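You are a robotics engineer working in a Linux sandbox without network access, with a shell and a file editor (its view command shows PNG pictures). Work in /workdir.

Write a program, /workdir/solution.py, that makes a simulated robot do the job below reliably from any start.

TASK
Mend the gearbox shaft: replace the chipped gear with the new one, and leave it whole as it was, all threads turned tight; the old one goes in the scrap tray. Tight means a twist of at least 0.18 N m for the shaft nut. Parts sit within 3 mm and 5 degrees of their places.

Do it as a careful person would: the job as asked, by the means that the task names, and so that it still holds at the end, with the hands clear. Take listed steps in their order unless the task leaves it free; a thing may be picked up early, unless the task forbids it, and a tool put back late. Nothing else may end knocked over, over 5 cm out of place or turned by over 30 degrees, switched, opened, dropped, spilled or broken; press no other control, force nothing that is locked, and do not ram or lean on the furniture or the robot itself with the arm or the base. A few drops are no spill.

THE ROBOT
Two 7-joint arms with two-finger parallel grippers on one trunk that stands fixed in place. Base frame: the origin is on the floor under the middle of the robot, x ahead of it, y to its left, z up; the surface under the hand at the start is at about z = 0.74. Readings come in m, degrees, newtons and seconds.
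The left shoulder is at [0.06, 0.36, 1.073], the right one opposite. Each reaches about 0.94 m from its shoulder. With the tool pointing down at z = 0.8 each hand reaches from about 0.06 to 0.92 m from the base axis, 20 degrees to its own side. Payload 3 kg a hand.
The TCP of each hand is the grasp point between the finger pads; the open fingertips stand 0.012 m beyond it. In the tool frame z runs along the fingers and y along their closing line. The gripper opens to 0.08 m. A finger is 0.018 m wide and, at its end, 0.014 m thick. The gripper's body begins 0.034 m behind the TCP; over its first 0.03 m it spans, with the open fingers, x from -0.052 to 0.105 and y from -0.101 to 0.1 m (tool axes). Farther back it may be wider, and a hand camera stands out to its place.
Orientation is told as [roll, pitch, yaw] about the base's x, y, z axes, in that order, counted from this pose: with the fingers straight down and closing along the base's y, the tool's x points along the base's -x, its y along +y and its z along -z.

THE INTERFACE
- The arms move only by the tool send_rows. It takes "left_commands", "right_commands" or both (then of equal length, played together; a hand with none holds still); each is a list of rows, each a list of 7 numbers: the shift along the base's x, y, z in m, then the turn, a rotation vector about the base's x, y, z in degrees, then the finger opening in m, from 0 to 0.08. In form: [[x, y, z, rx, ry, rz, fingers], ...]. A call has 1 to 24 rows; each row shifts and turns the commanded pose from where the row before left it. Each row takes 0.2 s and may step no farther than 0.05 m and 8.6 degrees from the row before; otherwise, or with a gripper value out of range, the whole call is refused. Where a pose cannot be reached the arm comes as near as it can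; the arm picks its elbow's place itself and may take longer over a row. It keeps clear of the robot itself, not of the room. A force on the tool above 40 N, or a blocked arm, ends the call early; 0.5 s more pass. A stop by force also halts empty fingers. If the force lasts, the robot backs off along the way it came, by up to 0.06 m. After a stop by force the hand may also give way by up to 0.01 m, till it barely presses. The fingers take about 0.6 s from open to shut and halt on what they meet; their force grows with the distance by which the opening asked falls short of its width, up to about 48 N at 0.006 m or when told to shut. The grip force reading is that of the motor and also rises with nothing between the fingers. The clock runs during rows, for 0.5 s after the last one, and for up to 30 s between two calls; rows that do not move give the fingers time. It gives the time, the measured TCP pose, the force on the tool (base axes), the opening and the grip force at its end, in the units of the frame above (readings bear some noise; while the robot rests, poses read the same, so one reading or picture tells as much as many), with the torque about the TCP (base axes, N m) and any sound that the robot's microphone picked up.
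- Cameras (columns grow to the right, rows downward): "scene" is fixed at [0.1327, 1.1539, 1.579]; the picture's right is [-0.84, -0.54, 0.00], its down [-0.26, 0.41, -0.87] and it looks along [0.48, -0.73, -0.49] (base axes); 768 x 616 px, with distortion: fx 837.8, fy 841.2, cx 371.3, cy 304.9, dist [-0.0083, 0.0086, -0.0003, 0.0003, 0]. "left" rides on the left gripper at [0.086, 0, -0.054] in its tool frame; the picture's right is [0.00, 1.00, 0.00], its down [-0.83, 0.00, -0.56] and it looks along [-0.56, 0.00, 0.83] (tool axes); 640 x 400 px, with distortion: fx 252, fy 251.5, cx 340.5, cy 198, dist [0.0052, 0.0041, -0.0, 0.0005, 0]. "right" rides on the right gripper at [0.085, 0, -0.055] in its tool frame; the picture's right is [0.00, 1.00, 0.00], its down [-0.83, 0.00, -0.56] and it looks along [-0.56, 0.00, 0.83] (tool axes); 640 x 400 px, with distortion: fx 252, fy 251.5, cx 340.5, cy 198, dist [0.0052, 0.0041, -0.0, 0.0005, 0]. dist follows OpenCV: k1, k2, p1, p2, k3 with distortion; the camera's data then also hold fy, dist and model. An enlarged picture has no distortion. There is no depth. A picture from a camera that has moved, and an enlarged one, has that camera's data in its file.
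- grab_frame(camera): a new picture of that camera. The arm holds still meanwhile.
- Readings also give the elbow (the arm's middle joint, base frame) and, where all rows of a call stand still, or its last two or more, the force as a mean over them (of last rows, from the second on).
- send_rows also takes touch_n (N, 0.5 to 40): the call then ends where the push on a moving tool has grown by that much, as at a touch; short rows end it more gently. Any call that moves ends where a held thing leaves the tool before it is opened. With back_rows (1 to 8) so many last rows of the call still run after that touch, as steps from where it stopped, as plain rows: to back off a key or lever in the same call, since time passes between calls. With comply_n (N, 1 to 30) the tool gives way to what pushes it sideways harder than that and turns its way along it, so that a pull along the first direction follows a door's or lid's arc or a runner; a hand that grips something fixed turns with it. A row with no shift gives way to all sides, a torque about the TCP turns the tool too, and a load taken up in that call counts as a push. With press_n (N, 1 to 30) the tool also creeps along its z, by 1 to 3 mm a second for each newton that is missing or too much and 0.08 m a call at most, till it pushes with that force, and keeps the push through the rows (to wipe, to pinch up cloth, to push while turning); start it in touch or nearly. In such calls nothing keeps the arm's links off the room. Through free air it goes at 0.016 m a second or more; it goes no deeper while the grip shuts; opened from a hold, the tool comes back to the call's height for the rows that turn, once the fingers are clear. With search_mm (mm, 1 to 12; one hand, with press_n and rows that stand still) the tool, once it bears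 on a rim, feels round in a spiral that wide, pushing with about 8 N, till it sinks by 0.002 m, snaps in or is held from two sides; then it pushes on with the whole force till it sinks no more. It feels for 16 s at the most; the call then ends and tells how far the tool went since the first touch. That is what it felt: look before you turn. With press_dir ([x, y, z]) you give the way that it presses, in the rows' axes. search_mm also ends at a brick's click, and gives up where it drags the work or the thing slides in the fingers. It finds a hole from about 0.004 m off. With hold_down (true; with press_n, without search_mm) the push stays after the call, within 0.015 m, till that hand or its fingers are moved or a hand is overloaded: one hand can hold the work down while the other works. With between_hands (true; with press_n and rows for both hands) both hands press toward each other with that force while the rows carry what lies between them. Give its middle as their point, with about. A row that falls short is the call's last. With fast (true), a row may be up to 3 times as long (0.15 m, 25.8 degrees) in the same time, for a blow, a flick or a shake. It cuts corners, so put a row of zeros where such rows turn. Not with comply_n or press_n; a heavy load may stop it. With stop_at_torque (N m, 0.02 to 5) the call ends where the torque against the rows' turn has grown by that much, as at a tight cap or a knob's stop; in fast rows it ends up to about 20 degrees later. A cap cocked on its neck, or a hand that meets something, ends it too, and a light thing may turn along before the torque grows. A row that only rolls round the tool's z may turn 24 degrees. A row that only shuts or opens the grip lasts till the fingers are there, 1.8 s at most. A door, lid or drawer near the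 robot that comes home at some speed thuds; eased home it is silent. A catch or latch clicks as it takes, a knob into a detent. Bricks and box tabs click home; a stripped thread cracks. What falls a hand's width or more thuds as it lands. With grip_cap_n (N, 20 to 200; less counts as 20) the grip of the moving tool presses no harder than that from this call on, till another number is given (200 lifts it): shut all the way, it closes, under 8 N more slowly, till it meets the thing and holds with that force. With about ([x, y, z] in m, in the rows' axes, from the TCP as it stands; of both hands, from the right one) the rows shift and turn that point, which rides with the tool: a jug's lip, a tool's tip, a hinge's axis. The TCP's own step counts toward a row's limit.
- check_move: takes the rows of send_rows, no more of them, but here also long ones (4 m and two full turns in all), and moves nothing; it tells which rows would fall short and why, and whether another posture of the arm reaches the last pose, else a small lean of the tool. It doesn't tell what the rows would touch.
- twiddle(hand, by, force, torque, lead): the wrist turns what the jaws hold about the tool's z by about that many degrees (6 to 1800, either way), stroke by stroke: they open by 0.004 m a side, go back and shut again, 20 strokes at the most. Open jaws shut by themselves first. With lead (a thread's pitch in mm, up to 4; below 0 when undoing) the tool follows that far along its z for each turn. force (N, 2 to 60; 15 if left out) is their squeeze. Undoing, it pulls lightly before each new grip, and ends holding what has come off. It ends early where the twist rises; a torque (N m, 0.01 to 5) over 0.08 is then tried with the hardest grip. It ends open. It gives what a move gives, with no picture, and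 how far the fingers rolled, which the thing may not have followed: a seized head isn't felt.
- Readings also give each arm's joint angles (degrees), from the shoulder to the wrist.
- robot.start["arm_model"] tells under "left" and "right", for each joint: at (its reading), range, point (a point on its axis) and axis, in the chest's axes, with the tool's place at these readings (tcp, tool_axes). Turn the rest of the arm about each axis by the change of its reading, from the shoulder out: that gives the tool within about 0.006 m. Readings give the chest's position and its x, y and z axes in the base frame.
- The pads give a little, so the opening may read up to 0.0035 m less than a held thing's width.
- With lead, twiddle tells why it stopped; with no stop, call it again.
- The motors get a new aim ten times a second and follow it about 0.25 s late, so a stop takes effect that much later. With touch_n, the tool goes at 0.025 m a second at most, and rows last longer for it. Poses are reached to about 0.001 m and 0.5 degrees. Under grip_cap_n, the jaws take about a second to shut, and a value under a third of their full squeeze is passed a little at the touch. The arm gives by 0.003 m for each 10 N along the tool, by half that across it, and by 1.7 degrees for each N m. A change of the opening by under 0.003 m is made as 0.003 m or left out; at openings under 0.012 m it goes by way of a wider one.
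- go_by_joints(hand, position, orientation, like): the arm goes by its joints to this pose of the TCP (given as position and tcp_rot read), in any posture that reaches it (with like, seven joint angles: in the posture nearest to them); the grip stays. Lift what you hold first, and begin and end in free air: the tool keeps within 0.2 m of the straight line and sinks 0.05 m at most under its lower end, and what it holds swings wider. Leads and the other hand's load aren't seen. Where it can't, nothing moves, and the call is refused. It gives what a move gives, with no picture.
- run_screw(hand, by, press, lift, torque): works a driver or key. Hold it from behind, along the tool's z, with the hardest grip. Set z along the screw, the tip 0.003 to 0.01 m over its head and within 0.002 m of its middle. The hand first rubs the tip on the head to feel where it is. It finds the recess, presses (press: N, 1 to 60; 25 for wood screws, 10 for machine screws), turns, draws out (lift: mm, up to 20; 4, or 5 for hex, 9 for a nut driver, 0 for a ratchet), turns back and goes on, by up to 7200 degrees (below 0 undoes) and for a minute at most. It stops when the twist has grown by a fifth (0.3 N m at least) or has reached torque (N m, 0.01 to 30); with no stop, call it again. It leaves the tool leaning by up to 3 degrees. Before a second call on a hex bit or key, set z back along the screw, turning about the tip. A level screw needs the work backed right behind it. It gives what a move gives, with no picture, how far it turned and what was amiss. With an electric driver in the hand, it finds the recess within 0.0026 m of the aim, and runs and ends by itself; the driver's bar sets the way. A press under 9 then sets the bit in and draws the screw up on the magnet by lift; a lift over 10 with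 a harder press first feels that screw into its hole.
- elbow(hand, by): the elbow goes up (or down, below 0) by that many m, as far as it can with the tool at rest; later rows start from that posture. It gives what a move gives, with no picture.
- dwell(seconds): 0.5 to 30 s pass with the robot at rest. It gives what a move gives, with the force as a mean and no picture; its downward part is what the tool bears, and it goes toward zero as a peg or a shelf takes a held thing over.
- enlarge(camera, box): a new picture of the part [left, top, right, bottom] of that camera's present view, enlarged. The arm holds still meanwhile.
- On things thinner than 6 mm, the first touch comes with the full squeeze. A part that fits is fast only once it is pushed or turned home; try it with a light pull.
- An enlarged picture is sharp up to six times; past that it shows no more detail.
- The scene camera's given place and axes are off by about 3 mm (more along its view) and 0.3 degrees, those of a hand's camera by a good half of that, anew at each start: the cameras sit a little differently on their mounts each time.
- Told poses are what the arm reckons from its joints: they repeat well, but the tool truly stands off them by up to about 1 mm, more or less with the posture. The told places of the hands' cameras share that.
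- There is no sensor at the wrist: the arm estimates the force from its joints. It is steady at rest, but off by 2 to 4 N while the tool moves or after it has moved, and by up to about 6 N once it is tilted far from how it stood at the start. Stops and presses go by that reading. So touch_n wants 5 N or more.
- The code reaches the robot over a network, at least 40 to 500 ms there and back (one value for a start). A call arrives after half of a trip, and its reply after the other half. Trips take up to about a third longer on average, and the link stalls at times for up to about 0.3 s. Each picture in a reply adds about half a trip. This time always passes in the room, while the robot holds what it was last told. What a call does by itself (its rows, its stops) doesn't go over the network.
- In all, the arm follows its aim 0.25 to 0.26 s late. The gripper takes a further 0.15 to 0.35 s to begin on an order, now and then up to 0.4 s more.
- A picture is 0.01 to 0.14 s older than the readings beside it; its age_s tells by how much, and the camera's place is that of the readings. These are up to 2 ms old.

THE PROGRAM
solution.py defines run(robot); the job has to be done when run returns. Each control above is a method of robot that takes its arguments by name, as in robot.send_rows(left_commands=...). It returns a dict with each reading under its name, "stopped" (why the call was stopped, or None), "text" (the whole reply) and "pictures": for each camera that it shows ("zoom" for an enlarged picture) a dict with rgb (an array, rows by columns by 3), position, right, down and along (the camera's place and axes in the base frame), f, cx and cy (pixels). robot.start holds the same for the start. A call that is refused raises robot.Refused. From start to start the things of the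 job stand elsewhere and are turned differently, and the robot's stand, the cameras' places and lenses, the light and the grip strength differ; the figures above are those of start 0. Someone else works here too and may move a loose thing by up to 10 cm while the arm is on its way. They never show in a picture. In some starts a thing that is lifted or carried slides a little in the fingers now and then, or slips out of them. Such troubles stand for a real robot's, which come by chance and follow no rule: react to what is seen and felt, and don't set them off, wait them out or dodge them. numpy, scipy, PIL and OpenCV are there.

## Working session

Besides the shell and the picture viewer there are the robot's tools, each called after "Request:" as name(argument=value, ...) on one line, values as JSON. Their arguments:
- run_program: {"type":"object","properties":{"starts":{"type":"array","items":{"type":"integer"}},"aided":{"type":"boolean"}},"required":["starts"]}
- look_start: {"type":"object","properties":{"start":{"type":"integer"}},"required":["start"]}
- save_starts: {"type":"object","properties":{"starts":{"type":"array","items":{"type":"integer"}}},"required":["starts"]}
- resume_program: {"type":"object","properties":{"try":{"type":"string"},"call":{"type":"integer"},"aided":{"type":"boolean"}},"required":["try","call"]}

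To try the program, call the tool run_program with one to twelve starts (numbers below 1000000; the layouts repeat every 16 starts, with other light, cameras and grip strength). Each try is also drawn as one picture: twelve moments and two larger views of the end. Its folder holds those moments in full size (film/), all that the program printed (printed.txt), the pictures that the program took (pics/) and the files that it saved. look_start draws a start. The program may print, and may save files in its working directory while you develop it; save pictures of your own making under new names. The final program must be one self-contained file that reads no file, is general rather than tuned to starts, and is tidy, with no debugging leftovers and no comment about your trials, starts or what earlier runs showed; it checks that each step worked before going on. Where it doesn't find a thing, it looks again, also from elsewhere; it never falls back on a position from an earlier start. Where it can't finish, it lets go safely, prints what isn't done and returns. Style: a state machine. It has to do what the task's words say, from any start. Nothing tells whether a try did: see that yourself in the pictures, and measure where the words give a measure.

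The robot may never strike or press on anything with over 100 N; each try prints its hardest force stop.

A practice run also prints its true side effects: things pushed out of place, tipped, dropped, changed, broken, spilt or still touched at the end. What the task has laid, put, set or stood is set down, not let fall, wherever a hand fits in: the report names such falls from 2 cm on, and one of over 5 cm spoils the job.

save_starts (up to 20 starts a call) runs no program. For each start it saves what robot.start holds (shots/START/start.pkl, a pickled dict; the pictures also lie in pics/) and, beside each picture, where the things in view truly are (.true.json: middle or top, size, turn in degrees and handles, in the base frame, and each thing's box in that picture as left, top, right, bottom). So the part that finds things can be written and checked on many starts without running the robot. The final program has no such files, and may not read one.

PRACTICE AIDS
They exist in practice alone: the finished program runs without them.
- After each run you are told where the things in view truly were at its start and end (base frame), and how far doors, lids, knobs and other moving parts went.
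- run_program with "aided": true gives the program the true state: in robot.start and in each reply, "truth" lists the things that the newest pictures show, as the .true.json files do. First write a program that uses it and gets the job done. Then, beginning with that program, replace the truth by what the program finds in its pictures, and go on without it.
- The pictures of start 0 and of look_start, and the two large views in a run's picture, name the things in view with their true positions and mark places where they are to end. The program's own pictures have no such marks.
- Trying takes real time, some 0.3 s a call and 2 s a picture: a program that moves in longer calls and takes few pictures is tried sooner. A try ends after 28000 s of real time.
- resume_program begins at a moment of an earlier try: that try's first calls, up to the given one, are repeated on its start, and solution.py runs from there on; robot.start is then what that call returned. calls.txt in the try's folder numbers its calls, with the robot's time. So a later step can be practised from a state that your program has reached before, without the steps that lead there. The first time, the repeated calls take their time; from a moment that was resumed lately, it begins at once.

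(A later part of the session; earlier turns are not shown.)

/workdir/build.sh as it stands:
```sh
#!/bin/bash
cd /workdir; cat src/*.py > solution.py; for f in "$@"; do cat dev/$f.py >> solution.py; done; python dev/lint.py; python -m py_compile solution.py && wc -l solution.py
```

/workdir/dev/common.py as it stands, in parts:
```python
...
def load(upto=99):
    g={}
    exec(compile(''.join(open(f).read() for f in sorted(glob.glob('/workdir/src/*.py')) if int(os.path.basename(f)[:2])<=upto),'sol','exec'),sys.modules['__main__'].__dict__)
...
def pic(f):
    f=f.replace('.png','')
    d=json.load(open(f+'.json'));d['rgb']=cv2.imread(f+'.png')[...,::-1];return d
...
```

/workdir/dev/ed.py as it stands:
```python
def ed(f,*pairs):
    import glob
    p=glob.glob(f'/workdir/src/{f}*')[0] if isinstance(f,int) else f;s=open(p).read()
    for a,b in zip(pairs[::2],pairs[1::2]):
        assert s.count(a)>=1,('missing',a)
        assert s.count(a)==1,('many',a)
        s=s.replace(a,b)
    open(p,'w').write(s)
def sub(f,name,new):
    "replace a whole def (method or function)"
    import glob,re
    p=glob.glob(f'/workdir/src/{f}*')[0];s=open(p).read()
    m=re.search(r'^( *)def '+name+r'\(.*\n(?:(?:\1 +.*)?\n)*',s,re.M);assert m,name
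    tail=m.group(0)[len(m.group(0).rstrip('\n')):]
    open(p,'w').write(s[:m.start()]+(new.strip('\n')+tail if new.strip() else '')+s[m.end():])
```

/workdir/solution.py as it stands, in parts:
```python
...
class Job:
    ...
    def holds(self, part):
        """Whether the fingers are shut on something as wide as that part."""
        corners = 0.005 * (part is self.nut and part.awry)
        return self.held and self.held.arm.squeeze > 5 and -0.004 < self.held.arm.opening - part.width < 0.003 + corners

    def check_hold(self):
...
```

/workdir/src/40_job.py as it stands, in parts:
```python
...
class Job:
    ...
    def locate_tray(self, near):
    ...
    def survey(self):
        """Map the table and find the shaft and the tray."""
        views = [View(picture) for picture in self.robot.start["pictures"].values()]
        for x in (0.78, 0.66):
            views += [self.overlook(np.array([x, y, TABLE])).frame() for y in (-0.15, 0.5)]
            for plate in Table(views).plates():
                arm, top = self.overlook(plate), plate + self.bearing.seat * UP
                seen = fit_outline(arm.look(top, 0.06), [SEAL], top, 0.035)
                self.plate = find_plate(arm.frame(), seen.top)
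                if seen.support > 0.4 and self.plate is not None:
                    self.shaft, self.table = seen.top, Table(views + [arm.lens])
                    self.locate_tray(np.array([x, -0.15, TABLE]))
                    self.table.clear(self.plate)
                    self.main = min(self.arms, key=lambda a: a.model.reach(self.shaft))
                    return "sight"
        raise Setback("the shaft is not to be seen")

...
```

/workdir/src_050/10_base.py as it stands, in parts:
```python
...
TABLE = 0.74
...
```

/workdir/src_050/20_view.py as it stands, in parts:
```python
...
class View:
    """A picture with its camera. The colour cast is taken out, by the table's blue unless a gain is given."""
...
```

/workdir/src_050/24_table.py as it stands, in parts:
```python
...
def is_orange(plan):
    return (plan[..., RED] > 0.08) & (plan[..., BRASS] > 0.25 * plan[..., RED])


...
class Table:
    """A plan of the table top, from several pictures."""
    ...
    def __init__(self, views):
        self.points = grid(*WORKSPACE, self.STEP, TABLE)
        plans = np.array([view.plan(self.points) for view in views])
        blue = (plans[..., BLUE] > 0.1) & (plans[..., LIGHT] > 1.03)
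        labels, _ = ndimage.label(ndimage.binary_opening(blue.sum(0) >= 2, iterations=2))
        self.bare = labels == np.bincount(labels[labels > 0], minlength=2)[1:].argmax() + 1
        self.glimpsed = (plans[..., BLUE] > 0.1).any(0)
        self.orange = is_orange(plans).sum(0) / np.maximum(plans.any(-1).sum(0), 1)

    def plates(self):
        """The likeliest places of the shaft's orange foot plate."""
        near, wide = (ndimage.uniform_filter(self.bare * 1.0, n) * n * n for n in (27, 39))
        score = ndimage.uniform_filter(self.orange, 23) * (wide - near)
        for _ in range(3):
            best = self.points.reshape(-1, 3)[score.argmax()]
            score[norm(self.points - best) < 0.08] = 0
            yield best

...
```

View /workdir/v/b.png

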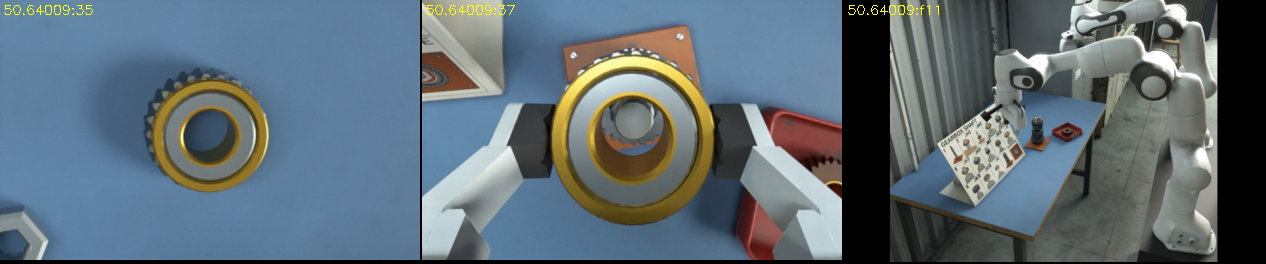

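```bash
cd /workdir && python - <<'E'
import sys; sys.path.insert(0,'dev')
from ed import *
ed(24,'''        self.orange = is_orange(plans).sum(0) / np.maximum(plans.any(-1).sum(0), 1)
''','''        self.orange, self.red = (test(plans).sum(0) / plans.any(-1).sum(0).clip(1) for test in (is_orange, is_red))
''','''    def plates(self):
        """The likeliest places of the shaft's orange foot plate."""
''','''    def places_of(self, colour):
        """The likeliest places of the orange foot plate or the red tray: that colour, with bare table round it."""
''','uniform_filter(self.orange, 23)','uniform_filter(colour, 23)')
ed(40,'''            for plate in Table(views).plates():
''','''            table = Table(views)
            for plate in table.places_of(table.orange):
''','''self.locate_tray(np.array([x, -0.15, TABLE]))''','''self.locate_tray(next(table.places_of(table.red)))''')
E
./build.sh; ls runs/050_start64009/pics | head -14 | tr '\n' ' '; cat > dev/traytest.py <<'E'
import sys;sys.path.insert(0,'/workdir/dev')
from common import *
load(24)
for d in sorted(glob.glob('runs/050_*')):
    fs=sorted(f for f in glob.glob(d+'/pics/*.png') if 'zoom' not in f)
    f0=[f for f in fs if os.path.basename(f).startswith('000')];f1=[f for f in fs if f not in f0][:2]
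    t=Table([View(pic(f)) for f in f0+f1]);print(d[-5:],len(f0),next(t.places_of(t.red))[:2],next(t.places_of(t.orange))[:2])
E
python dev/traytest.py
```

```text
1467 solution.py
000_left.json 000_left.png 000_right.json 000_right.png 000_scene.json 000_scene.png 005_right.json 005_right.png 009_left.json 009_left.png 013_zoom.json 013_zoom.png 014_right.json 014_right.png 64000 3 [ 0.83  -0.135] [0.765 0.17 ]
64002 3 [ 0.83 -0.13] [0.775 0.17 ]
64003 3 [ 0.83  -0.135] [0.765 0.17 ]
64005 3 [ 0.83 -0.13] [0.775 0.17 ]
64006 3 [ 0.83  -0.135] [0.77 0.17]
64008 3 [ 0.835 -0.135] [0.775 0.17 ]
64009 3 [ 0.665 -0.19 ] [ 0.78 -0.03]
64010 3 [ 0.83  -0.135] [0.775 0.17 ]
64012 3 [ 0.83 -0.14] [0.775 0.17 ]
64013 3 [ 0.83  -0.135] [0.765 0.17 ]
64014 3 [ 0.84 -0.08] [0.815 0.12 ]
64015 3 [ 0.83  -0.135] [0.78 0.17]
```

```bash
cd /workdir && python - <<'E'
import sys; sys.path.insert(0,'dev')
from ed import *
ed(40,'''        corners = 0.005 * (part is self.nut and part.awry)
        return self.held and self.held.arm.squeeze > 5 and -0.004 < self.held.arm.opening - part.width < 0.003 + corners
''','''        excess = 0.008 if part is self.nut and part.awry else 0.003     # it may be held by its corners
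        return self.held and self.held.arm.squeeze > 5 and -0.004 < self.held.arm.opening - part.width < excess
''')
E
./build.sh; grep -nE "open\(|truth|pickle|LOG|import " solution.py | grep -v "is_open"; grep -n "print(" solution.py; grep -n "#" solution.py | sed -E 's/^([0-9]+):.*#/\1 #/' | cut -c1-120
```

```text
1467 solution.py
8:import copy
9:import itertools
10:from dataclasses import dataclass
12:import cv2
13:import numpy as np
14:from scipy import ndimage, optimize
15:from scipy.spatial.transform import Rotation
759:                print(f"{state}: {trouble}")
770:        print("Not done: " + "; ".join(undone) if undone else "Done")
1233:            print(f"the {part.name} is not to be found")
24 # ---------------------------------------------------------------------------------- geometry
58 # ------------------------------------------------------------------------------------- parts
69 # under the part's top
70 # depth of a wall of like tone under it: outer above 0, inner below 0
73 # light and blur shift it outward (1) or inward (-1), by an unknown amount
79 # between the jaws
81 # of its top over the table when it is on the shaft
82 # of the fingertips over its foot when it is gripped
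83 # its rims in each of its level poses
84 # or "hand", "table", "tray", "unknown", "lost"
85 # or another of its looks, "leaning", "on edge"
118 # all that shows of the bearing under the nut
153 # ------------------------------------------------------------------------------------ seeing
219 # about the line between the fingers that hold it
221 # the same share for the rim that showed least
442 # ---------------------------------------------------------------------------------- planning
452 # the elbow stays a little bent
520 # The arm eases its last joint away from its end by swinging the elbow, so allow for both.
538 # ------------------------------------------------------------------------------------ moving
546 # what the hand holds passes over the shaft
547 # keeps the tilted tool out of line with the forearm
620 # it would lean backward on the way
705 # ----------------------------------------------------------------------------------- the job
707 # the gripper's body passes beside the shaft at this tilt
709 # tilts at which a part is taken, stood on edge, and laid over
711 # height of what stays on the shaft
712 # between the arm and other things
713 # where there is no more room
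714 # between parts on the table
715 # setbacks
716 # N m, well over the 0.18 asked for, as the reading is rough
724 # from the middle of the part's top to the TCP
742 # the arm that works at the shaft
746 # the one that the present state deals with
747 # its Grip, while it is in a hand
772 # ---- what is where
945 # it may be held by its corners
952 # ---- planning
973 # its three keys go back as they were if they can
1017 # it is to tip over rather than roll
1060 # ---- handling
1154 # ---- states
1268 # turning it to and fro eases its press fit
1308 # its ring has to be found first
1373 # left to be pressed or turned
1441 # the fingers come to rest
```

Request:
run_program(starts=[75001,75002,75003,75004,75005,75006,75007,75008,75009,75010,75011,75012])

```text
start 75001: the program ran to its end; ended at 596 s after 305 calls; force stops 0; side effects: none; picture: runs/051_start75001/film.png
truly, at the start (base frame, m): large gear middle [0.77, -0.03, 0.778], turned -90.0 degrees; brass synchro ring middle [0.77, -0.03, 0.785], turned -90.0 degrees; synchro hub middle [0.77, -0.03, 0.795], turned -90.0 degrees; brass synchro ring middle [0.77, -0.03, 0.805], turned -90.0 degrees; new gear middle [0.858, -0.064, 0.751], turned -120.0 degrees; black spacer middle [0.77, -0.03, 0.831], turned -90.0 degrees; small gear middle [0.77, -0.03, 0.849], turned -90.0 degrees; brass synchro ring middle [0.77, -0.03, 0.856], turned -90.0 degrees; synchro hub middle [0.77, -0.03, 0.866], turned -90.0 degrees; ball bearing middle [0.77, -0.03, 0.88], turned -90.0 degrees; shaft nut middle [0.77, -0.03, 0.895], turned -90.0 degrees; chipped gear middle [0.77, -0.03, 0.813], turned -90.0 degrees; scrap tray top [0.655, -0.175, 0.744], turned -115.0 degrees; scrap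 tray middle [0.655, -0.175, 0.755], turned -115.0 degrees
truly, at the end (base frame, m): large gear middle [0.77, -0.03, 0.778], turned -90.0 degrees; brass synchro ring middle [0.77, -0.03, 0.785], turned -90.0 degrees; synchro hub middle [0.77, -0.03, 0.795], turned -90.0 degrees; brass synchro ring middle [0.77, -0.03, 0.805], turned -90.0 degrees; new gear middle [0.77, -0.03, 0.813], turned -144.0 degrees; black spacer middle [0.77, -0.03, 0.831], turned -84.0 degrees; small gear middle [0.77, -0.03, 0.849], turned -64.0 degrees; brass synchro ring middle [0.77, -0.03, 0.856], turned -64.0 degrees; synchro hub middle [0.77, -0.03, 0.866], turned -90.0 degrees; ball bearing middle [0.77, -0.03, 0.88], turned -91.0 degrees; shaft nut middle [0.77, -0.03, 0.895], turned -40.0 degrees; chipped gear middle [0.656, -0.177, 0.755], turned -101.0 degrees; scrap tray top [0.655, -0.175, 0.744], turned -115.0 degrees; leaflet middle [0.902, 0.291, 0.873], turned -95.0 degrees; scrap tray middle [0.655, -0.175, 0.755], turned -115.0 degrees
drag: the new gear is not where it was
Done

start 75002: the program ran to its end; ended at 608 s after 306 calls; force stops 0; side effects: none; picture: runs/051_start75002/film.png
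truly, at the start (base frame, m): large gear middle [0.77, 0.17, 0.778], turned -90.0 degrees; synchro hub middle [0.77, 0.17, 0.795], turned -90.0 degrees; brass synchro ring middle [0.77, 0.17, 0.805], turned -90.0 degrees; new gear middle [0.665, 0.041, 0.751], turned -10.0 degrees; black spacer middle [0.77, 0.17, 0.831], turned -90.0 degrees; small gear middle [0.77, 0.17, 0.849], turned -90.0 degrees; synchro hub middle [0.77, 0.17, 0.866], turned -90.0 degrees; ball bearing middle [0.77, 0.17, 0.88], turned -90.0 degrees; shaft nut middle [0.77, 0.17, 0.895], turned -90.0 degrees; chipped gear middle [0.77, 0.17, 0.813], turned -90.0 degrees; scrap tray top [0.82, -0.13, 0.744], turned -90.0 degrees
truly, at the end (base frame, m): large gear middle [0.77, 0.17, 0.778], turned -90.0 degrees; synchro hub middle [0.77, 0.17, 0.795], turned -90.0 degrees; brass synchro ring middle [0.77, 0.17, 0.805], turned -90.0 degrees; new gear middle [0.77, 0.17, 0.813], turned 4.0 degrees; black spacer middle [0.77, 0.17, 0.831], turned -84.0 degrees; small gear middle [0.77, 0.17, 0.849], turned -85.0 degrees; brass synchro ring middle [0.77, 0.17, 0.856], turned -85.0 degrees; synchro hub middle [0.77, 0.17, 0.866], turned -90.0 degrees; ball bearing middle [0.77, 0.17, 0.88], turned -89.0 degrees; shaft nut middle [0.77, 0.17, 0.895], turned -70.0 degrees; chipped gear middle [0.824, -0.133, 0.755], turned -139.0 degrees; scrap tray top [0.82, -0.13, 0.744], turned -90.0 degrees; top left locker door middle [0.804, -0.651, 1.357], turned to 0.0 degrees (shut 0.0, open 105.0); leaflet middle [0.911, 0.539, 0.873], turned -92.0 degrees
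truly, parts that move: top left locker door turns from 0 (shut) to 105 (open) degrees: 0 at the start, 0 to 0 on the way, 0 at the end
Done

start 75003: the program ran to its end; ended at 654 s after 322 calls; force stops 0; side effects: none; picture: runs/051_start75003/film.png
truly, at the start (base frame, m): large gear middle [0.77, 0.17, 0.778], turned -90.0 degrees; synchro hub middle [0.77, 0.17, 0.795], turned -90.0 degrees; brass synchro ring middle [0.77, 0.17, 0.805], turned -90.0 degrees; new gear middle [0.8, 0.017, 0.751], turned 116.0 degrees; black spacer middle [0.77, 0.17, 0.831], turned -90.0 degrees; small gear middle [0.77, 0.17, 0.849], turned -90.0 degrees; synchro hub middle [0.77, 0.17, 0.866], turned -90.0 degrees; ball bearing middle [0.77, 0.17, 0.88], turned -90.0 degrees; shaft nut middle [0.77, 0.17, 0.895], turned -90.0 degrees; chipped gear middle [0.77, 0.17, 0.813], turned -90.0 degrees; scrap tray top [0.82, -0.13, 0.744], turned -90.0 degrees
truly, at the end (base frame, m): large gear middle [0.77, 0.17, 0.778], turned -90.0 degrees; synchro hub middle [0.77, 0.17, 0.795], turned -90.0 degrees; brass synchro ring middle [0.77, 0.17, 0.805], turned -90.0 degrees; new gear middle [0.77, 0.17, 0.813], turned 124.0 degrees; black spacer middle [0.77, 0.17, 0.831], turned -85.0 degrees; small gear middle [0.77, 0.17, 0.849], turned -85.0 degrees; brass synchro ring middle [0.77, 0.17, 0.856], turned -85.0 degrees; synchro hub middle [0.77, 0.17, 0.866], turned -90.0 degrees; ball bearing middle [0.77, 0.17, 0.88], turned -89.0 degrees; shaft nut middle [0.77, 0.17, 0.895], turned -70.0 degrees; chipped gear middle [0.82, -0.134, 0.755], turned -132.0 degrees; scrap tray top [0.82, -0.13, 0.744], turned -90.0 degrees; leaflet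 middle [0.896, 0.508, 0.873], turned -102.0 degrees; top left locker door middle [0.804, -0.651, 1.357], turned to 0.0 degrees (shut 0.0, open 105.0)
truly, parts that move: top left locker door turns from 0 (shut) to 105 (open) degrees: 0 at the start, 0 to 0 on the way, 0 at the end
scrap: the chipped gear is not in the fingers
slide_on: the ball bearing is not in the fingers
Done

start 75004: the program ran to its end; ended at 652 s after 338 calls; force stops 0; side effects: none; picture: runs/051_start75004/film.png
truly, at the start (base frame, m): large gear middle [0.77, 0.17, 0.778], turned -90.0 degrees; synchro hub middle [0.77, 0.17, 0.795], turned -90.0 degrees; brass synchro ring middle [0.77, 0.17, 0.805], turned -90.0 degrees; new gear middle [0.727, 0.014, 0.751], turned -82.0 degrees; black spacer middle [0.77, 0.17, 0.831], turned -90.0 degrees; small gear middle [0.77, 0.17, 0.849], turned -90.0 degrees; synchro hub middle [0.77, 0.17, 0.866], turned -90.0 degrees; ball bearing middle [0.77, 0.17, 0.88], turned -90.0 degrees; shaft nut middle [0.77, 0.17, 0.895], turned -90.0 degrees; chipped gear middle [0.77, 0.17, 0.813], turned -90.0 degrees; scrap tray top [0.82, -0.13, 0.744], turned -90.0 degrees
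truly, at the end (base frame, m): large gear middle [0.77, 0.17, 0.778], turned -90.0 degrees; synchro hub middle [0.77, 0.17, 0.795], turned -90.0 degrees; brass synchro ring middle [0.77, 0.17, 0.805], turned -90.0 degrees; new gear middle [0.77, 0.17, 0.813], turned -64.0 degrees; black spacer middle [0.77, 0.17, 0.831], turned -86.0 degrees; small gear middle [0.77, 0.17, 0.849], turned -85.0 degrees; brass synchro ring middle [0.77, 0.17, 0.856], turned -85.0 degrees; synchro hub middle [0.77, 0.17, 0.866], turned -90.0 degrees; ball bearing middle [0.77, 0.17, 0.88], turned -80.0 degrees; shaft nut middle [0.77, 0.17, 0.895], turned -70.0 degrees; chipped gear middle [0.821, -0.129, 0.755], turned -139.0 degrees; scrap tray top [0.82, -0.13, 0.744], turned -90.0 degrees; top left locker door middle [0.804, -0.651, 1.357], turned to 0.0 degrees (shut 0.0, open 105.0)
truly, parts that move: top left locker door turns from 0 (shut) to 105 (open) degrees: 0 at the start, 0 to 0 on the way, 0 at the end
pull_off: the ball bearing is not in the fingers
slide_on: the shaft nut is not in the fingers
Done

start 75005: the program ran to its end; ended at 632 s after 328 calls; force stops 0; side effects: none; picture: runs/051_start75005/film.png
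truly, at the start (base frame, m): large gear middle [0.77, 0.17, 0.778], turned -90.0 degrees; brass synchro ring middle [0.77, 0.17, 0.785], turned -90.0 degrees; synchro hub middle [0.77, 0.17, 0.795], turned -90.0 degrees; brass synchro ring middle [0.77, 0.17, 0.805], turned -90.0 degrees; new gear middle [0.864, 0.095, 0.751], turned 8.0 degrees; black spacer middle [0.77, 0.17, 0.831], turned -90.0 degrees; small gear middle [0.77, 0.17, 0.849], turned -90.0 degrees; brass synchro ring middle [0.77, 0.17, 0.856], turned -90.0 degrees; synchro hub middle [0.77, 0.17, 0.866], turned -90.0 degrees; ball bearing middle [0.77, 0.17, 0.88], turned -90.0 degrees; shaft nut middle [0.77, 0.17, 0.895], turned -90.0 degrees; chipped gear middle [0.77, 0.17, 0.813], turned -90.0 degrees; scrap tray top [0.82, -0.13, 0.744], turned -90.0 degrees
truly, at the end (base frame, m): large gear middle [0.77, 0.17, 0.778], turned -90.0 degrees; brass synchro ring middle [0.77, 0.17, 0.785], turned -90.0 degrees; synchro hub middle [0.77, 0.17, 0.795], turned -90.0 degrees; brass synchro ring middle [0.77, 0.17, 0.805], turned -90.0 degrees; new gear middle [0.77, 0.17, 0.813], turned 56.0 degrees; black spacer middle [0.77, 0.17, 0.831], turned -85.0 degrees; small gear middle [0.77, 0.17, 0.849], turned -84.0 degrees; brass synchro ring middle [0.77, 0.169, 0.856], turned -84.0 degrees; synchro hub middle [0.77, 0.17, 0.866], turned -90.0 degrees; ball bearing middle [0.77, 0.17, 0.88], turned -89.0 degrees; shaft nut middle [0.77, 0.17, 0.895], turned -71.0 degrees; chipped gear middle [0.821, -0.134, 0.755], turned -136.0 degrees; scrap tray top [0.82, -0.13, 0.744], turned -90.0 degrees; leaflet middle [0.923, 0.468, 0.873], turned -78.0 degrees
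Done

start 75006: the program ran to its end; ended at 700 s after 308 calls; force stops 0; side effects: none; picture: runs/051_start75006/film.png
truly, at the start (base frame, m): large gear middle [0.82, 0.12, 0.778], turned -90.0 degrees; brass synchro ring middle [0.82, 0.12, 0.785], turned -90.0 degrees; synchro hub middle [0.82, 0.12, 0.795], turned -90.0 degrees; brass synchro ring middle [0.82, 0.12, 0.805], turned -90.0 degrees; new gear middle [0.682, -0.118, 0.751], turned 41.0 degrees; black spacer middle [0.82, 0.12, 0.831], turned -90.0 degrees; small gear middle [0.82, 0.12, 0.849], turned -90.0 degrees; brass synchro ring middle [0.82, 0.12, 0.856], turned -90.0 degrees; synchro hub middle [0.82, 0.12, 0.866], turned -90.0 degrees; ball bearing middle [0.82, 0.12, 0.88], turned -90.0 degrees; shaft nut middle [0.82, 0.12, 0.895], turned -90.0 degrees; chipped gear middle [0.82, 0.12, 0.813], turned -90.0 degrees; scrap tray top [0.825, -0.081, 0.744], turned -96.0 degrees
truly, at the end (base frame, m): large gear middle [0.82, 0.12, 0.778], turned -90.0 degrees; brass synchro ring middle [0.82, 0.12, 0.785], turned -90.0 degrees; synchro hub middle [0.82, 0.12, 0.795], turned -90.0 degrees; brass synchro ring middle [0.82, 0.12, 0.805], turned -90.0 degrees; new gear middle [0.82, 0.12, 0.813], turned 63.0 degrees; black spacer middle [0.82, 0.12, 0.831], turned -86.0 degrees; small gear middle [0.82, 0.12, 0.849], turned -62.0 degrees; brass synchro ring middle [0.82, 0.12, 0.856], turned -63.0 degrees; synchro hub middle [0.82, 0.12, 0.866], turned -90.0 degrees; ball bearing middle [0.82, 0.12, 0.88], turned -82.0 degrees; shaft nut middle [0.82, 0.12, 0.895], turned -72.0 degrees; chipped gear middle [0.821, -0.08, 0.755], turned -107.0 degrees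; scrap tray top [0.825, -0.081, 0.744], turned -96.0 degrees; top left locker door middle [0.854, -0.701, 1.357], turned to 0.0 degrees (shut 0.0, open 105.0); leaflet middle [1.04, 0.349, 0.873], turned -98.0 degrees
truly, parts that move: top left locker door turns from 0 (shut) to 105 (open) degrees: 0 at the start, 0 to 0 on the way, 0 at the end
slide_on: the shaft nut is not in the fingers
Done

start 75007: the program ran to its end; ended at 613 s after 312 calls; force stops 0; side effects: none; picture: runs/051_start75007/film.png
truly, at the start (base frame, m): large gear middle [0.77, 0.17, 0.778], turned -90.0 degrees; synchro hub middle [0.77, 0.17, 0.795], turned -90.0 degrees; brass synchro ring middle [0.77, 0.17, 0.805], turned -90.0 degrees; new gear middle [0.825, 0.054, 0.751], turned -41.0 degrees; black spacer middle [0.77, 0.17, 0.831], turned -90.0 degrees; small gear middle [0.77, 0.17, 0.849], turned -90.0 degrees; synchro hub middle [0.77, 0.17, 0.866], turned -90.0 degrees; ball bearing middle [0.77, 0.17, 0.88], turned -90.0 degrees; shaft nut middle [0.77, 0.17, 0.895], turned -90.0 degrees; chipped gear middle [0.77, 0.17, 0.813], turned -90.0 degrees; scrap tray top [0.82, -0.13, 0.744], turned -90.0 degrees; scrap tray middle [0.82, -0.13, 0.755], turned -90.0 degrees
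truly, at the end (base frame, m): large gear middle [0.77, 0.17, 0.778], turned -90.0 degrees; synchro hub middle [0.77, 0.17, 0.795], turned -90.0 degrees; brass synchro ring middle [0.77, 0.17, 0.805], turned -90.0 degrees; new gear middle [0.77, 0.17, 0.813], turned -56.0 degrees; black spacer middle [0.77, 0.17, 0.831], turned -85.0 degrees; small gear middle [0.77, 0.17, 0.849], turned -65.0 degrees; brass synchro ring middle [0.77, 0.17, 0.856], turned -65.0 degrees; synchro hub middle [0.77, 0.17, 0.866], turned -90.0 degrees; ball bearing middle [0.77, 0.17, 0.88], turned -80.0 degrees; shaft nut middle [0.77, 0.17, 0.895], turned -62.0 degrees; chipped gear middle [0.823, -0.13, 0.755], turned -138.0 degrees; scrap tray top [0.82, -0.13, 0.744], turned -90.0 degrees; top left locker door middle [0.804, -0.651, 1.357], turned to 0.0 degrees (shut 0.0, open 105.0); leaflet middle [0.986, 0.333, 0.873], turned -87.0 degrees
truly, parts that move: top left locker door turns from 0 (shut) to 105 (open) degrees: 0 at the start, 0 to 0 on the way, 0 at the end
Done

start 75008: the program ran to its end; ended at 603 s after 323 calls; force stops 0; side effects: none; picture: runs/051_start75008/film.png
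truly, at the start (base frame, m): large gear middle [0.77, 0.17, 0.778], turned -90.0 degrees; synchro hub middle [0.77, 0.17, 0.795], turned -90.0 degrees; brass synchro ring middle [0.77, 0.17, 0.805], turned -90.0 degrees; new gear middle [0.766, 0.011, 0.751], turned -121.0 degrees; black spacer middle [0.77, 0.17, 0.831], turned -90.0 degrees; small gear middle [0.77, 0.17, 0.849], turned -90.0 degrees; synchro hub middle [0.77, 0.17, 0.866], turned -90.0 degrees; ball bearing middle [0.77, 0.17, 0.88], turned -90.0 degrees; shaft nut middle [0.77, 0.17, 0.895], turned -90.0 degrees; chipped gear middle [0.77, 0.17, 0.813], turned -90.0 degrees; scrap tray top [0.82, -0.13, 0.744], turned -90.0 degrees; scrap tray middle [0.82, -0.13, 0.755], turned -90.0 degrees
truly, at the end (base frame, m): large gear middle [0.77, 0.17, 0.778], turned -90.0 degrees; synchro hub middle [0.77, 0.17, 0.795], turned -90.0 degrees; brass synchro ring middle [0.77, 0.17, 0.805], turned -90.0 degrees; new gear middle [0.77, 0.17, 0.813], turned -94.0 degrees; black spacer middle [0.77, 0.17, 0.831], turned -85.0 degrees; small gear middle [0.77, 0.17, 0.849], turned -85.0 degrees; brass synchro ring middle [0.77, 0.17, 0.856], turned -85.0 degrees; synchro hub middle [0.77, 0.17, 0.866], turned -90.0 degrees; ball bearing middle [0.77, 0.17, 0.88], turned -87.0 degrees; shaft nut middle [0.77, 0.17, 0.895], turned -70.0 degrees; chipped gear middle [0.821, -0.132, 0.755], turned -138.0 degrees; scrap tray top [0.82, -0.13, 0.744], turned -90.0 degrees; top left locker door middle [0.804, -0.651, 1.357], turned to 0.0 degrees (shut 0.0, open 105.0); leaflet middle [0.95, 0.354, 0.873], turned -92.0 degrees
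truly, parts that move: top left locker door turns from 0 (shut) to 105 (open) degrees: 0 at the start, 0 to 0 on the way, 0 at the end
slide_on: the ball bearing is not in the fingers
Done

start 75009: the program ran to its end; ended at 610 s after 308 calls; force stops 0; side effects: none; picture: runs/051_start75009/film.png
truly, at the start (base frame, m): large gear middle [0.77, 0.17, 0.778], turned -90.0 degrees; synchro hub middle [0.77, 0.17, 0.795], turned -90.0 degrees; brass synchro ring middle [0.77, 0.17, 0.805], turned -90.0 degrees; new gear middle [0.767, 0.023, 0.751], turned -68.0 degrees; black spacer middle [0.77, 0.17, 0.831], turned -90.0 degrees; small gear middle [0.77, 0.17, 0.849], turned -90.0 degrees; brass synchro ring middle [0.77, 0.17, 0.856], turned -90.0 degrees; synchro hub middle [0.77, 0.17, 0.866], turned -90.0 degrees; ball bearing middle [0.77, 0.17, 0.88], turned -90.0 degrees; shaft nut middle [0.77, 0.17, 0.895], turned -90.0 degrees; chipped gear middle [0.77, 0.17, 0.813], turned -90.0 degrees; scrap tray top [0.82, -0.13, 0.744], turned -90.0 degrees
truly, at the end (base frame, m): large gear middle [0.77, 0.17, 0.778], turned -90.0 degrees; synchro hub middle [0.77, 0.17, 0.795], turned -90.0 degrees; brass synchro ring middle [0.77, 0.17, 0.805], turned -90.0 degrees; new gear middle [0.77, 0.17, 0.813], turned -55.0 degrees; black spacer middle [0.77, 0.17, 0.831], turned -86.0 degrees; small gear middle [0.77, 0.17, 0.849], turned -85.0 degrees; brass synchro ring middle [0.77, 0.169, 0.856], turned -85.0 degrees; synchro hub middle [0.77, 0.17, 0.866], turned -90.0 degrees; ball bearing middle [0.77, 0.17, 0.88], turned -81.0 degrees; shaft nut middle [0.77, 0.17, 0.895], turned -70.0 degrees; chipped gear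 middle [0.825, -0.133, 0.755], turned -148.0 degrees; scrap tray top [0.82, -0.13, 0.744], turned -90.0 degrees; leaflet middle [0.977, 0.503, 0.873], turned -80.0 degrees
truly, parts that move: top left locker door turns from 0 (shut) to 105 (open) degrees: 0 at the start, 0 to 0 on the way, 0 at the end
Done

start 75010: the program ran to its end; ended at 649 s after 300 calls; force stops 0; side effects: none; picture: runs/051_start75010/film.png
truly, at the start (base frame, m): large gear middle [0.77, 0.17, 0.778], turned -90.0 degrees; synchro hub middle [0.77, 0.17, 0.795], turned -90.0 degrees; brass synchro ring middle [0.77, 0.17, 0.805], turned -90.0 degrees; new gear middle [0.628, 0.014, 0.751], turned -79.0 degrees; black spacer middle [0.77, 0.17, 0.831], turned -90.0 degrees; small gear middle [0.77, 0.17, 0.849], turned -90.0 degrees; brass synchro ring middle [0.77, 0.17, 0.856], turned -90.0 degrees; synchro hub middle [0.77, 0.17, 0.866], turned -90.0 degrees; ball bearing middle [0.77, 0.17, 0.88], turned -90.0 degrees; shaft nut middle [0.77, 0.17, 0.895], turned -90.0 degrees; chipped gear middle [0.77, 0.17, 0.813], turned -90.0 degrees; scrap tray top [0.82, -0.13, 0.744], turned -90.0 degrees
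truly, at the end (base frame, m): large gear middle [0.77, 0.17, 0.778], turned -90.0 degrees; synchro hub middle [0.77, 0.17, 0.795], turned -90.0 degrees; brass synchro ring middle [0.77, 0.17, 0.805], turned -90.0 degrees; new gear middle [0.77, 0.17, 0.813], turned -55.0 degrees; black spacer middle [0.77, 0.169, 0.831], turned -85.0 degrees; small gear middle [0.77, 0.17, 0.849], turned -74.0 degrees; brass synchro ring middle [0.77, 0.17, 0.856], turned -74.0 degrees; synchro hub middle [0.77, 0.17, 0.866], turned -90.0 degrees; ball bearing middle [0.77, 0.17, 0.88], turned -80.0 degrees; shaft nut middle [0.77, 0.17, 0.895], turned -70.0 degrees; chipped gear middle [0.821, -0.133, 0.755], turned -139.0 degrees; scrap tray top [0.82, -0.13, 0.744], turned -90.0 degrees; leaflet middle [0.924, 0.465, 0.873], turned -109.0 degrees; top left locker door middle [0.804, -0.651, 1.357], turned to 0.0 degrees (shut 0.0, open 105.0)
truly, parts that move: top left locker door turns from 0 (shut) to 105 (open) degrees: 0 at the start, 0 to 0 on the way, 0 at the end
Done

start 75011: the program ran to its end; ended at 879 s after 372 calls; force stops 0; side effects: none; picture: runs/051_start75011/film.png
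truly, at the start (base frame, m): large gear middle [0.77, 0.17, 0.778], turned -90.0 degrees; synchro hub middle [0.77, 0.17, 0.795], turned -90.0 degrees; brass synchro ring middle [0.77, 0.17, 0.805], turned -90.0 degrees; new gear middle [0.875, 0.119, 0.751], turned -6.0 degrees; black spacer middle [0.77, 0.17, 0.831], turned -90.0 degrees; small gear middle [0.77, 0.17, 0.849], turned -90.0 degrees; synchro hub middle [0.77, 0.17, 0.866], turned -90.0 degrees; ball bearing middle [0.77, 0.17, 0.88], turned -90.0 degrees; shaft nut middle [0.77, 0.17, 0.895], turned -90.0 degrees; chipped gear middle [0.77, 0.17, 0.813], turned -90.0 degrees; scrap tray top [0.82, -0.13, 0.744], turned -90.0 degrees
truly, at the end (base frame, m): large gear middle [0.77, 0.17, 0.778], turned -90.0 degrees; synchro hub middle [0.77, 0.17, 0.795], turned -90.0 degrees; brass synchro ring middle [0.77, 0.17, 0.805], turned -90.0 degrees; new gear middle [0.77, 0.17, 0.813], turned -25.0 degrees; black spacer middle [0.77, 0.17, 0.831], turned -86.0 degrees; small gear middle [0.77, 0.17, 0.849], turned -94.0 degrees; brass synchro ring middle [0.77, 0.169, 0.856], turned -94.0 degrees; synchro hub middle [0.77, 0.17, 0.866], turned -90.0 degrees; ball bearing middle [0.77, 0.17, 0.88], turned -80.0 degrees; shaft nut middle [0.77, 0.17, 0.895], turned -70.0 degrees; chipped gear middle [0.821, -0.135, 0.755], turned -141.0 degrees; scrap tray top [0.82, -0.13, 0.744], turned -90.0 degrees; top left locker door middle [0.804, -0.651, 1.357], turned to 0.0 degrees (shut 0.0, open 105.0); leaflet middle [1.021, 0.469, 0.873], turned -99.0 degrees
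truly, parts that move: top left locker door turns from 0 (shut) to 105 (open) degrees: 0 at the start, 0 to 0 on the way, 0 at the end
the chipped gear is not to be found
fetch: the new gear is not where it was
Not done: the chipped gear is not seen in the scrap tray

start 75012: the program ran to its end; ended at 805 s after 422 calls; force stops 0; side effects: none; picture: runs/051_start75012/film.png
truly, at the start (base frame, m): large gear middle [0.77, 0.17, 0.778], turned -90.0 degrees; synchro hub middle [0.77, 0.17, 0.795], turned -90.0 degrees; brass synchro ring middle [0.77, 0.17, 0.805], turned -90.0 degrees; new gear middle [0.68, -0.079, 0.751], turned -157.0 degrees; black spacer middle [0.77, 0.17, 0.831], turned -90.0 degrees; small gear middle [0.77, 0.17, 0.849], turned -90.0 degrees; synchro hub middle [0.77, 0.17, 0.866], turned -90.0 degrees; ball bearing middle [0.77, 0.17, 0.88], turned -90.0 degrees; shaft nut middle [0.77, 0.17, 0.895], turned -90.0 degrees; chipped gear middle [0.77, 0.17, 0.813], turned -90.0 degrees; scrap tray top [0.82, -0.13, 0.744], turned -90.0 degrees
truly, at the end (base frame, m): 
park: the shaft nut is not in the fingers
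lay_flat: the shaft nut is not in the fingers
pull_off: the spacer is not in the fingers
scrap: the chipped gear is not in the fingers
slide_on: the spacer is not in the fingers
slide_on: the spacer is not in the fingers
Done
```

```bash
cd /workdir; ls runs | tail -15; ls runs/051_start75012 runs/051_start75012/film; cat runs/051_start75012/printed.txt; ls runs/051_start75012/pics | tail -12; tail -20 runs/051_start75012/calls.txt
```

```text
050_start64013
050_start64014
050_start64015
051_start75001
051_start75002
051_start75003
051_start75004
051_start75005
051_start75006
051_start75007
051_start75008
051_start75009
051_start75010
051_start75011
051_start75012
runs/051_start75012:
calls.txt
film
film.png
pics
printed.txt
solution.py

runs/051_start75012/film:
00_0s.png
01_39s.png
02_64s.png
03_98s.png
04_141s.png
05_183s.png
06_254s.png
07_325s.png
08_451s.png
09_637s.png
10_708s.png
11_805s.png
park: the shaft nut is not in the fingers
lay_flat: the shaft nut is not in the fingers
pull_off: the spacer is not in the fingers
scrap: the chipped gear is not in the fingers
slide_on: the spacer is not in the fingers
slide_on: the spacer is not in the fingers
Done
397_zoom.json
397_zoom.png
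401_zoom.json
401_zoom.png
407_zoom.json
407_zoom.png
414_zoom.json
414_zoom.png
423_zoom.json
423_zoom.png
473_zoom.json
473_zoom.png
403 774.3 s send_rows
404 775.7 s send_rows
405 778.7 s send_rows
406 780.4 s send_rows
407 783.2 s send_rows
408 784.5 s send_rows
409 787.5 s send_rows
410 789.3 s send_rows
411 792.8 s send_rows
412 793.5 s send_rows
413 794.3 s send_rows
414 795.1 s send_rows
415 795.9 s send_rows
416 796.6 s send_rows
417 797.4 s send_rows
418 798.8 s send_rows
419 799.9 s send_rows
420 801.9 s send_rows
421 802.0 s enlarge
422 804.7 s send_rows
```

View /workdir/runs/051_start75012/film.png

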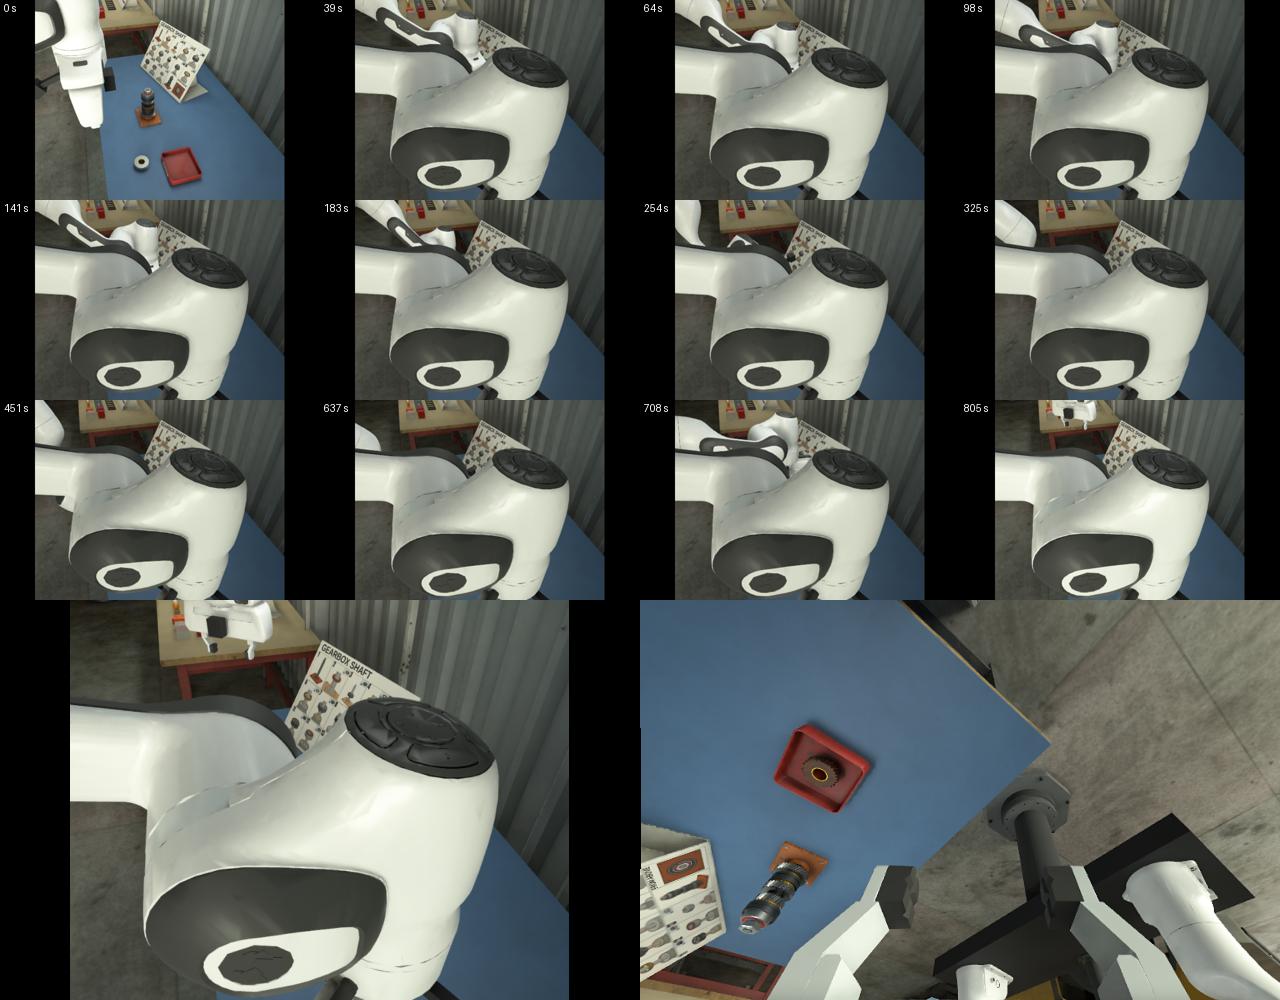

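```bash
cd /workdir; ls runs/051_start75012/pics | grep png | tr '\n' ' '; cat dev/pv.py; echo; cat runs/051_start75011/printed.txt;  ls runs/051_start75011/pics | grep png | tr '\n' ' '
```

```text
000_left.png 000_right.png 000_scene.png 005_right.png 009_left.png 011_zoom.png 012_left.png 016_right.png 020_zoom.png 023_zoom.png 026_zoom.png 028_zoom.png 032_right.png 036_zoom.png 037_zoom.png 039_zoom.png 111_zoom.png 113_zoom.png 114_zoom.png 127_zoom.png 128_zoom.png 140_zoom.png 146_zoom.png 154_zoom.png 167_zoom.png 198_zoom.png 216_right.png 219_zoom.png 220_zoom.png 225_zoom.png 226_zoom.png 232_zoom.png 238_right.png 240_zoom.png 241_zoom.png 245_zoom.png 253_zoom.png 262_zoom.png 272_zoom.png 273_zoom.png 276_zoom.png 287_zoom.png 289_zoom.png 290_zoom.png 301_zoom.png 303_zoom.png 304_zoom.png 332_zoom.png 333_zoom.png 337_zoom.png 344_zoom.png 352_zoom.png 360_zoom.png 368_zoom.png 374_zoom.png 382_zoom.png 388_zoom.png 397_zoom.png 401_zoom.png 407_zoom.png 414_zoom.png 423_zoom.png 473_zoom.png # pv.py cols width RUN:k,k,k ...
import sys;sys.path.insert(0,'/workdir/dev')
from common import *
if os.path.exists('/workdir/v/b.png'):os.remove('/workdir/v/b.png')
cols,w=int(sys.argv[1]),int(sys.argv[2]);ims=[];L=[]
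for a in sys.argv[3:]:
    r,ks=a.split(':')
    for k in ks.split(','):
        f=sorted(glob.glob(rdir(r)+'/film/*'))[int(k[1:])] if k[0]=='f' else picfile(r,int(k))
        im=cv2.imread(f)[...,::-1];ims.append(cv2.resize(im,(w,im.shape[0]*w//im.shape[1]),interpolation=cv2.INTER_AREA));L.append(r+':'+k)
sheet(ims,cols,'/workdir/v/b.png',L)

the chipped gear is not to be found
fetch: the new gear is not where it was
Not done: the chipped gear is not seen in the scrap tray
000_left.png 000_right.png 000_scene.png 005_right.png 009_left.png 012_zoom.png 013_left.png 017_right.png 021_zoom.png 023_zoom.png 026_zoom.png 028_zoom.png 030_zoom.png 032_zoom.png 035_zoom.png 103_zoom.png 120_zoom.png 126_zoom.png 135_zoom.png 148_zoom.png 161_zoom.png 175_zoom.png 184_zoom.png 185_zoom.png 192_zoom.png 198_right.png 200_zoom.png 203_zoom.png 206_zoom.png 209_zoom.png 211_zoom.png 215_zoom.png 217_zoom.png 220_zoom.png 223_zoom.png 225_zoom.png 227_zoom.png 230_zoom.png 232_zoom.png 234_zoom.png 236_zoom.png 245_zoom.png 251_zoom.png 252_zoom.png 255_zoom.png 262_zoom.png 269_zoom.png 271_zoom.png 277_right.png 280_zoom.png 281_zoom.png 284_zoom.png 290_zoom.png 299_zoom.png 306_zoom.png 315_zoom.png 321_zoom.png 330_zoom.png 336_zoom.png 343_zoom.png 351_zoom.png 360_zoom.png 363_zoom.png 372_zoom.png 424_zoom.png 
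```

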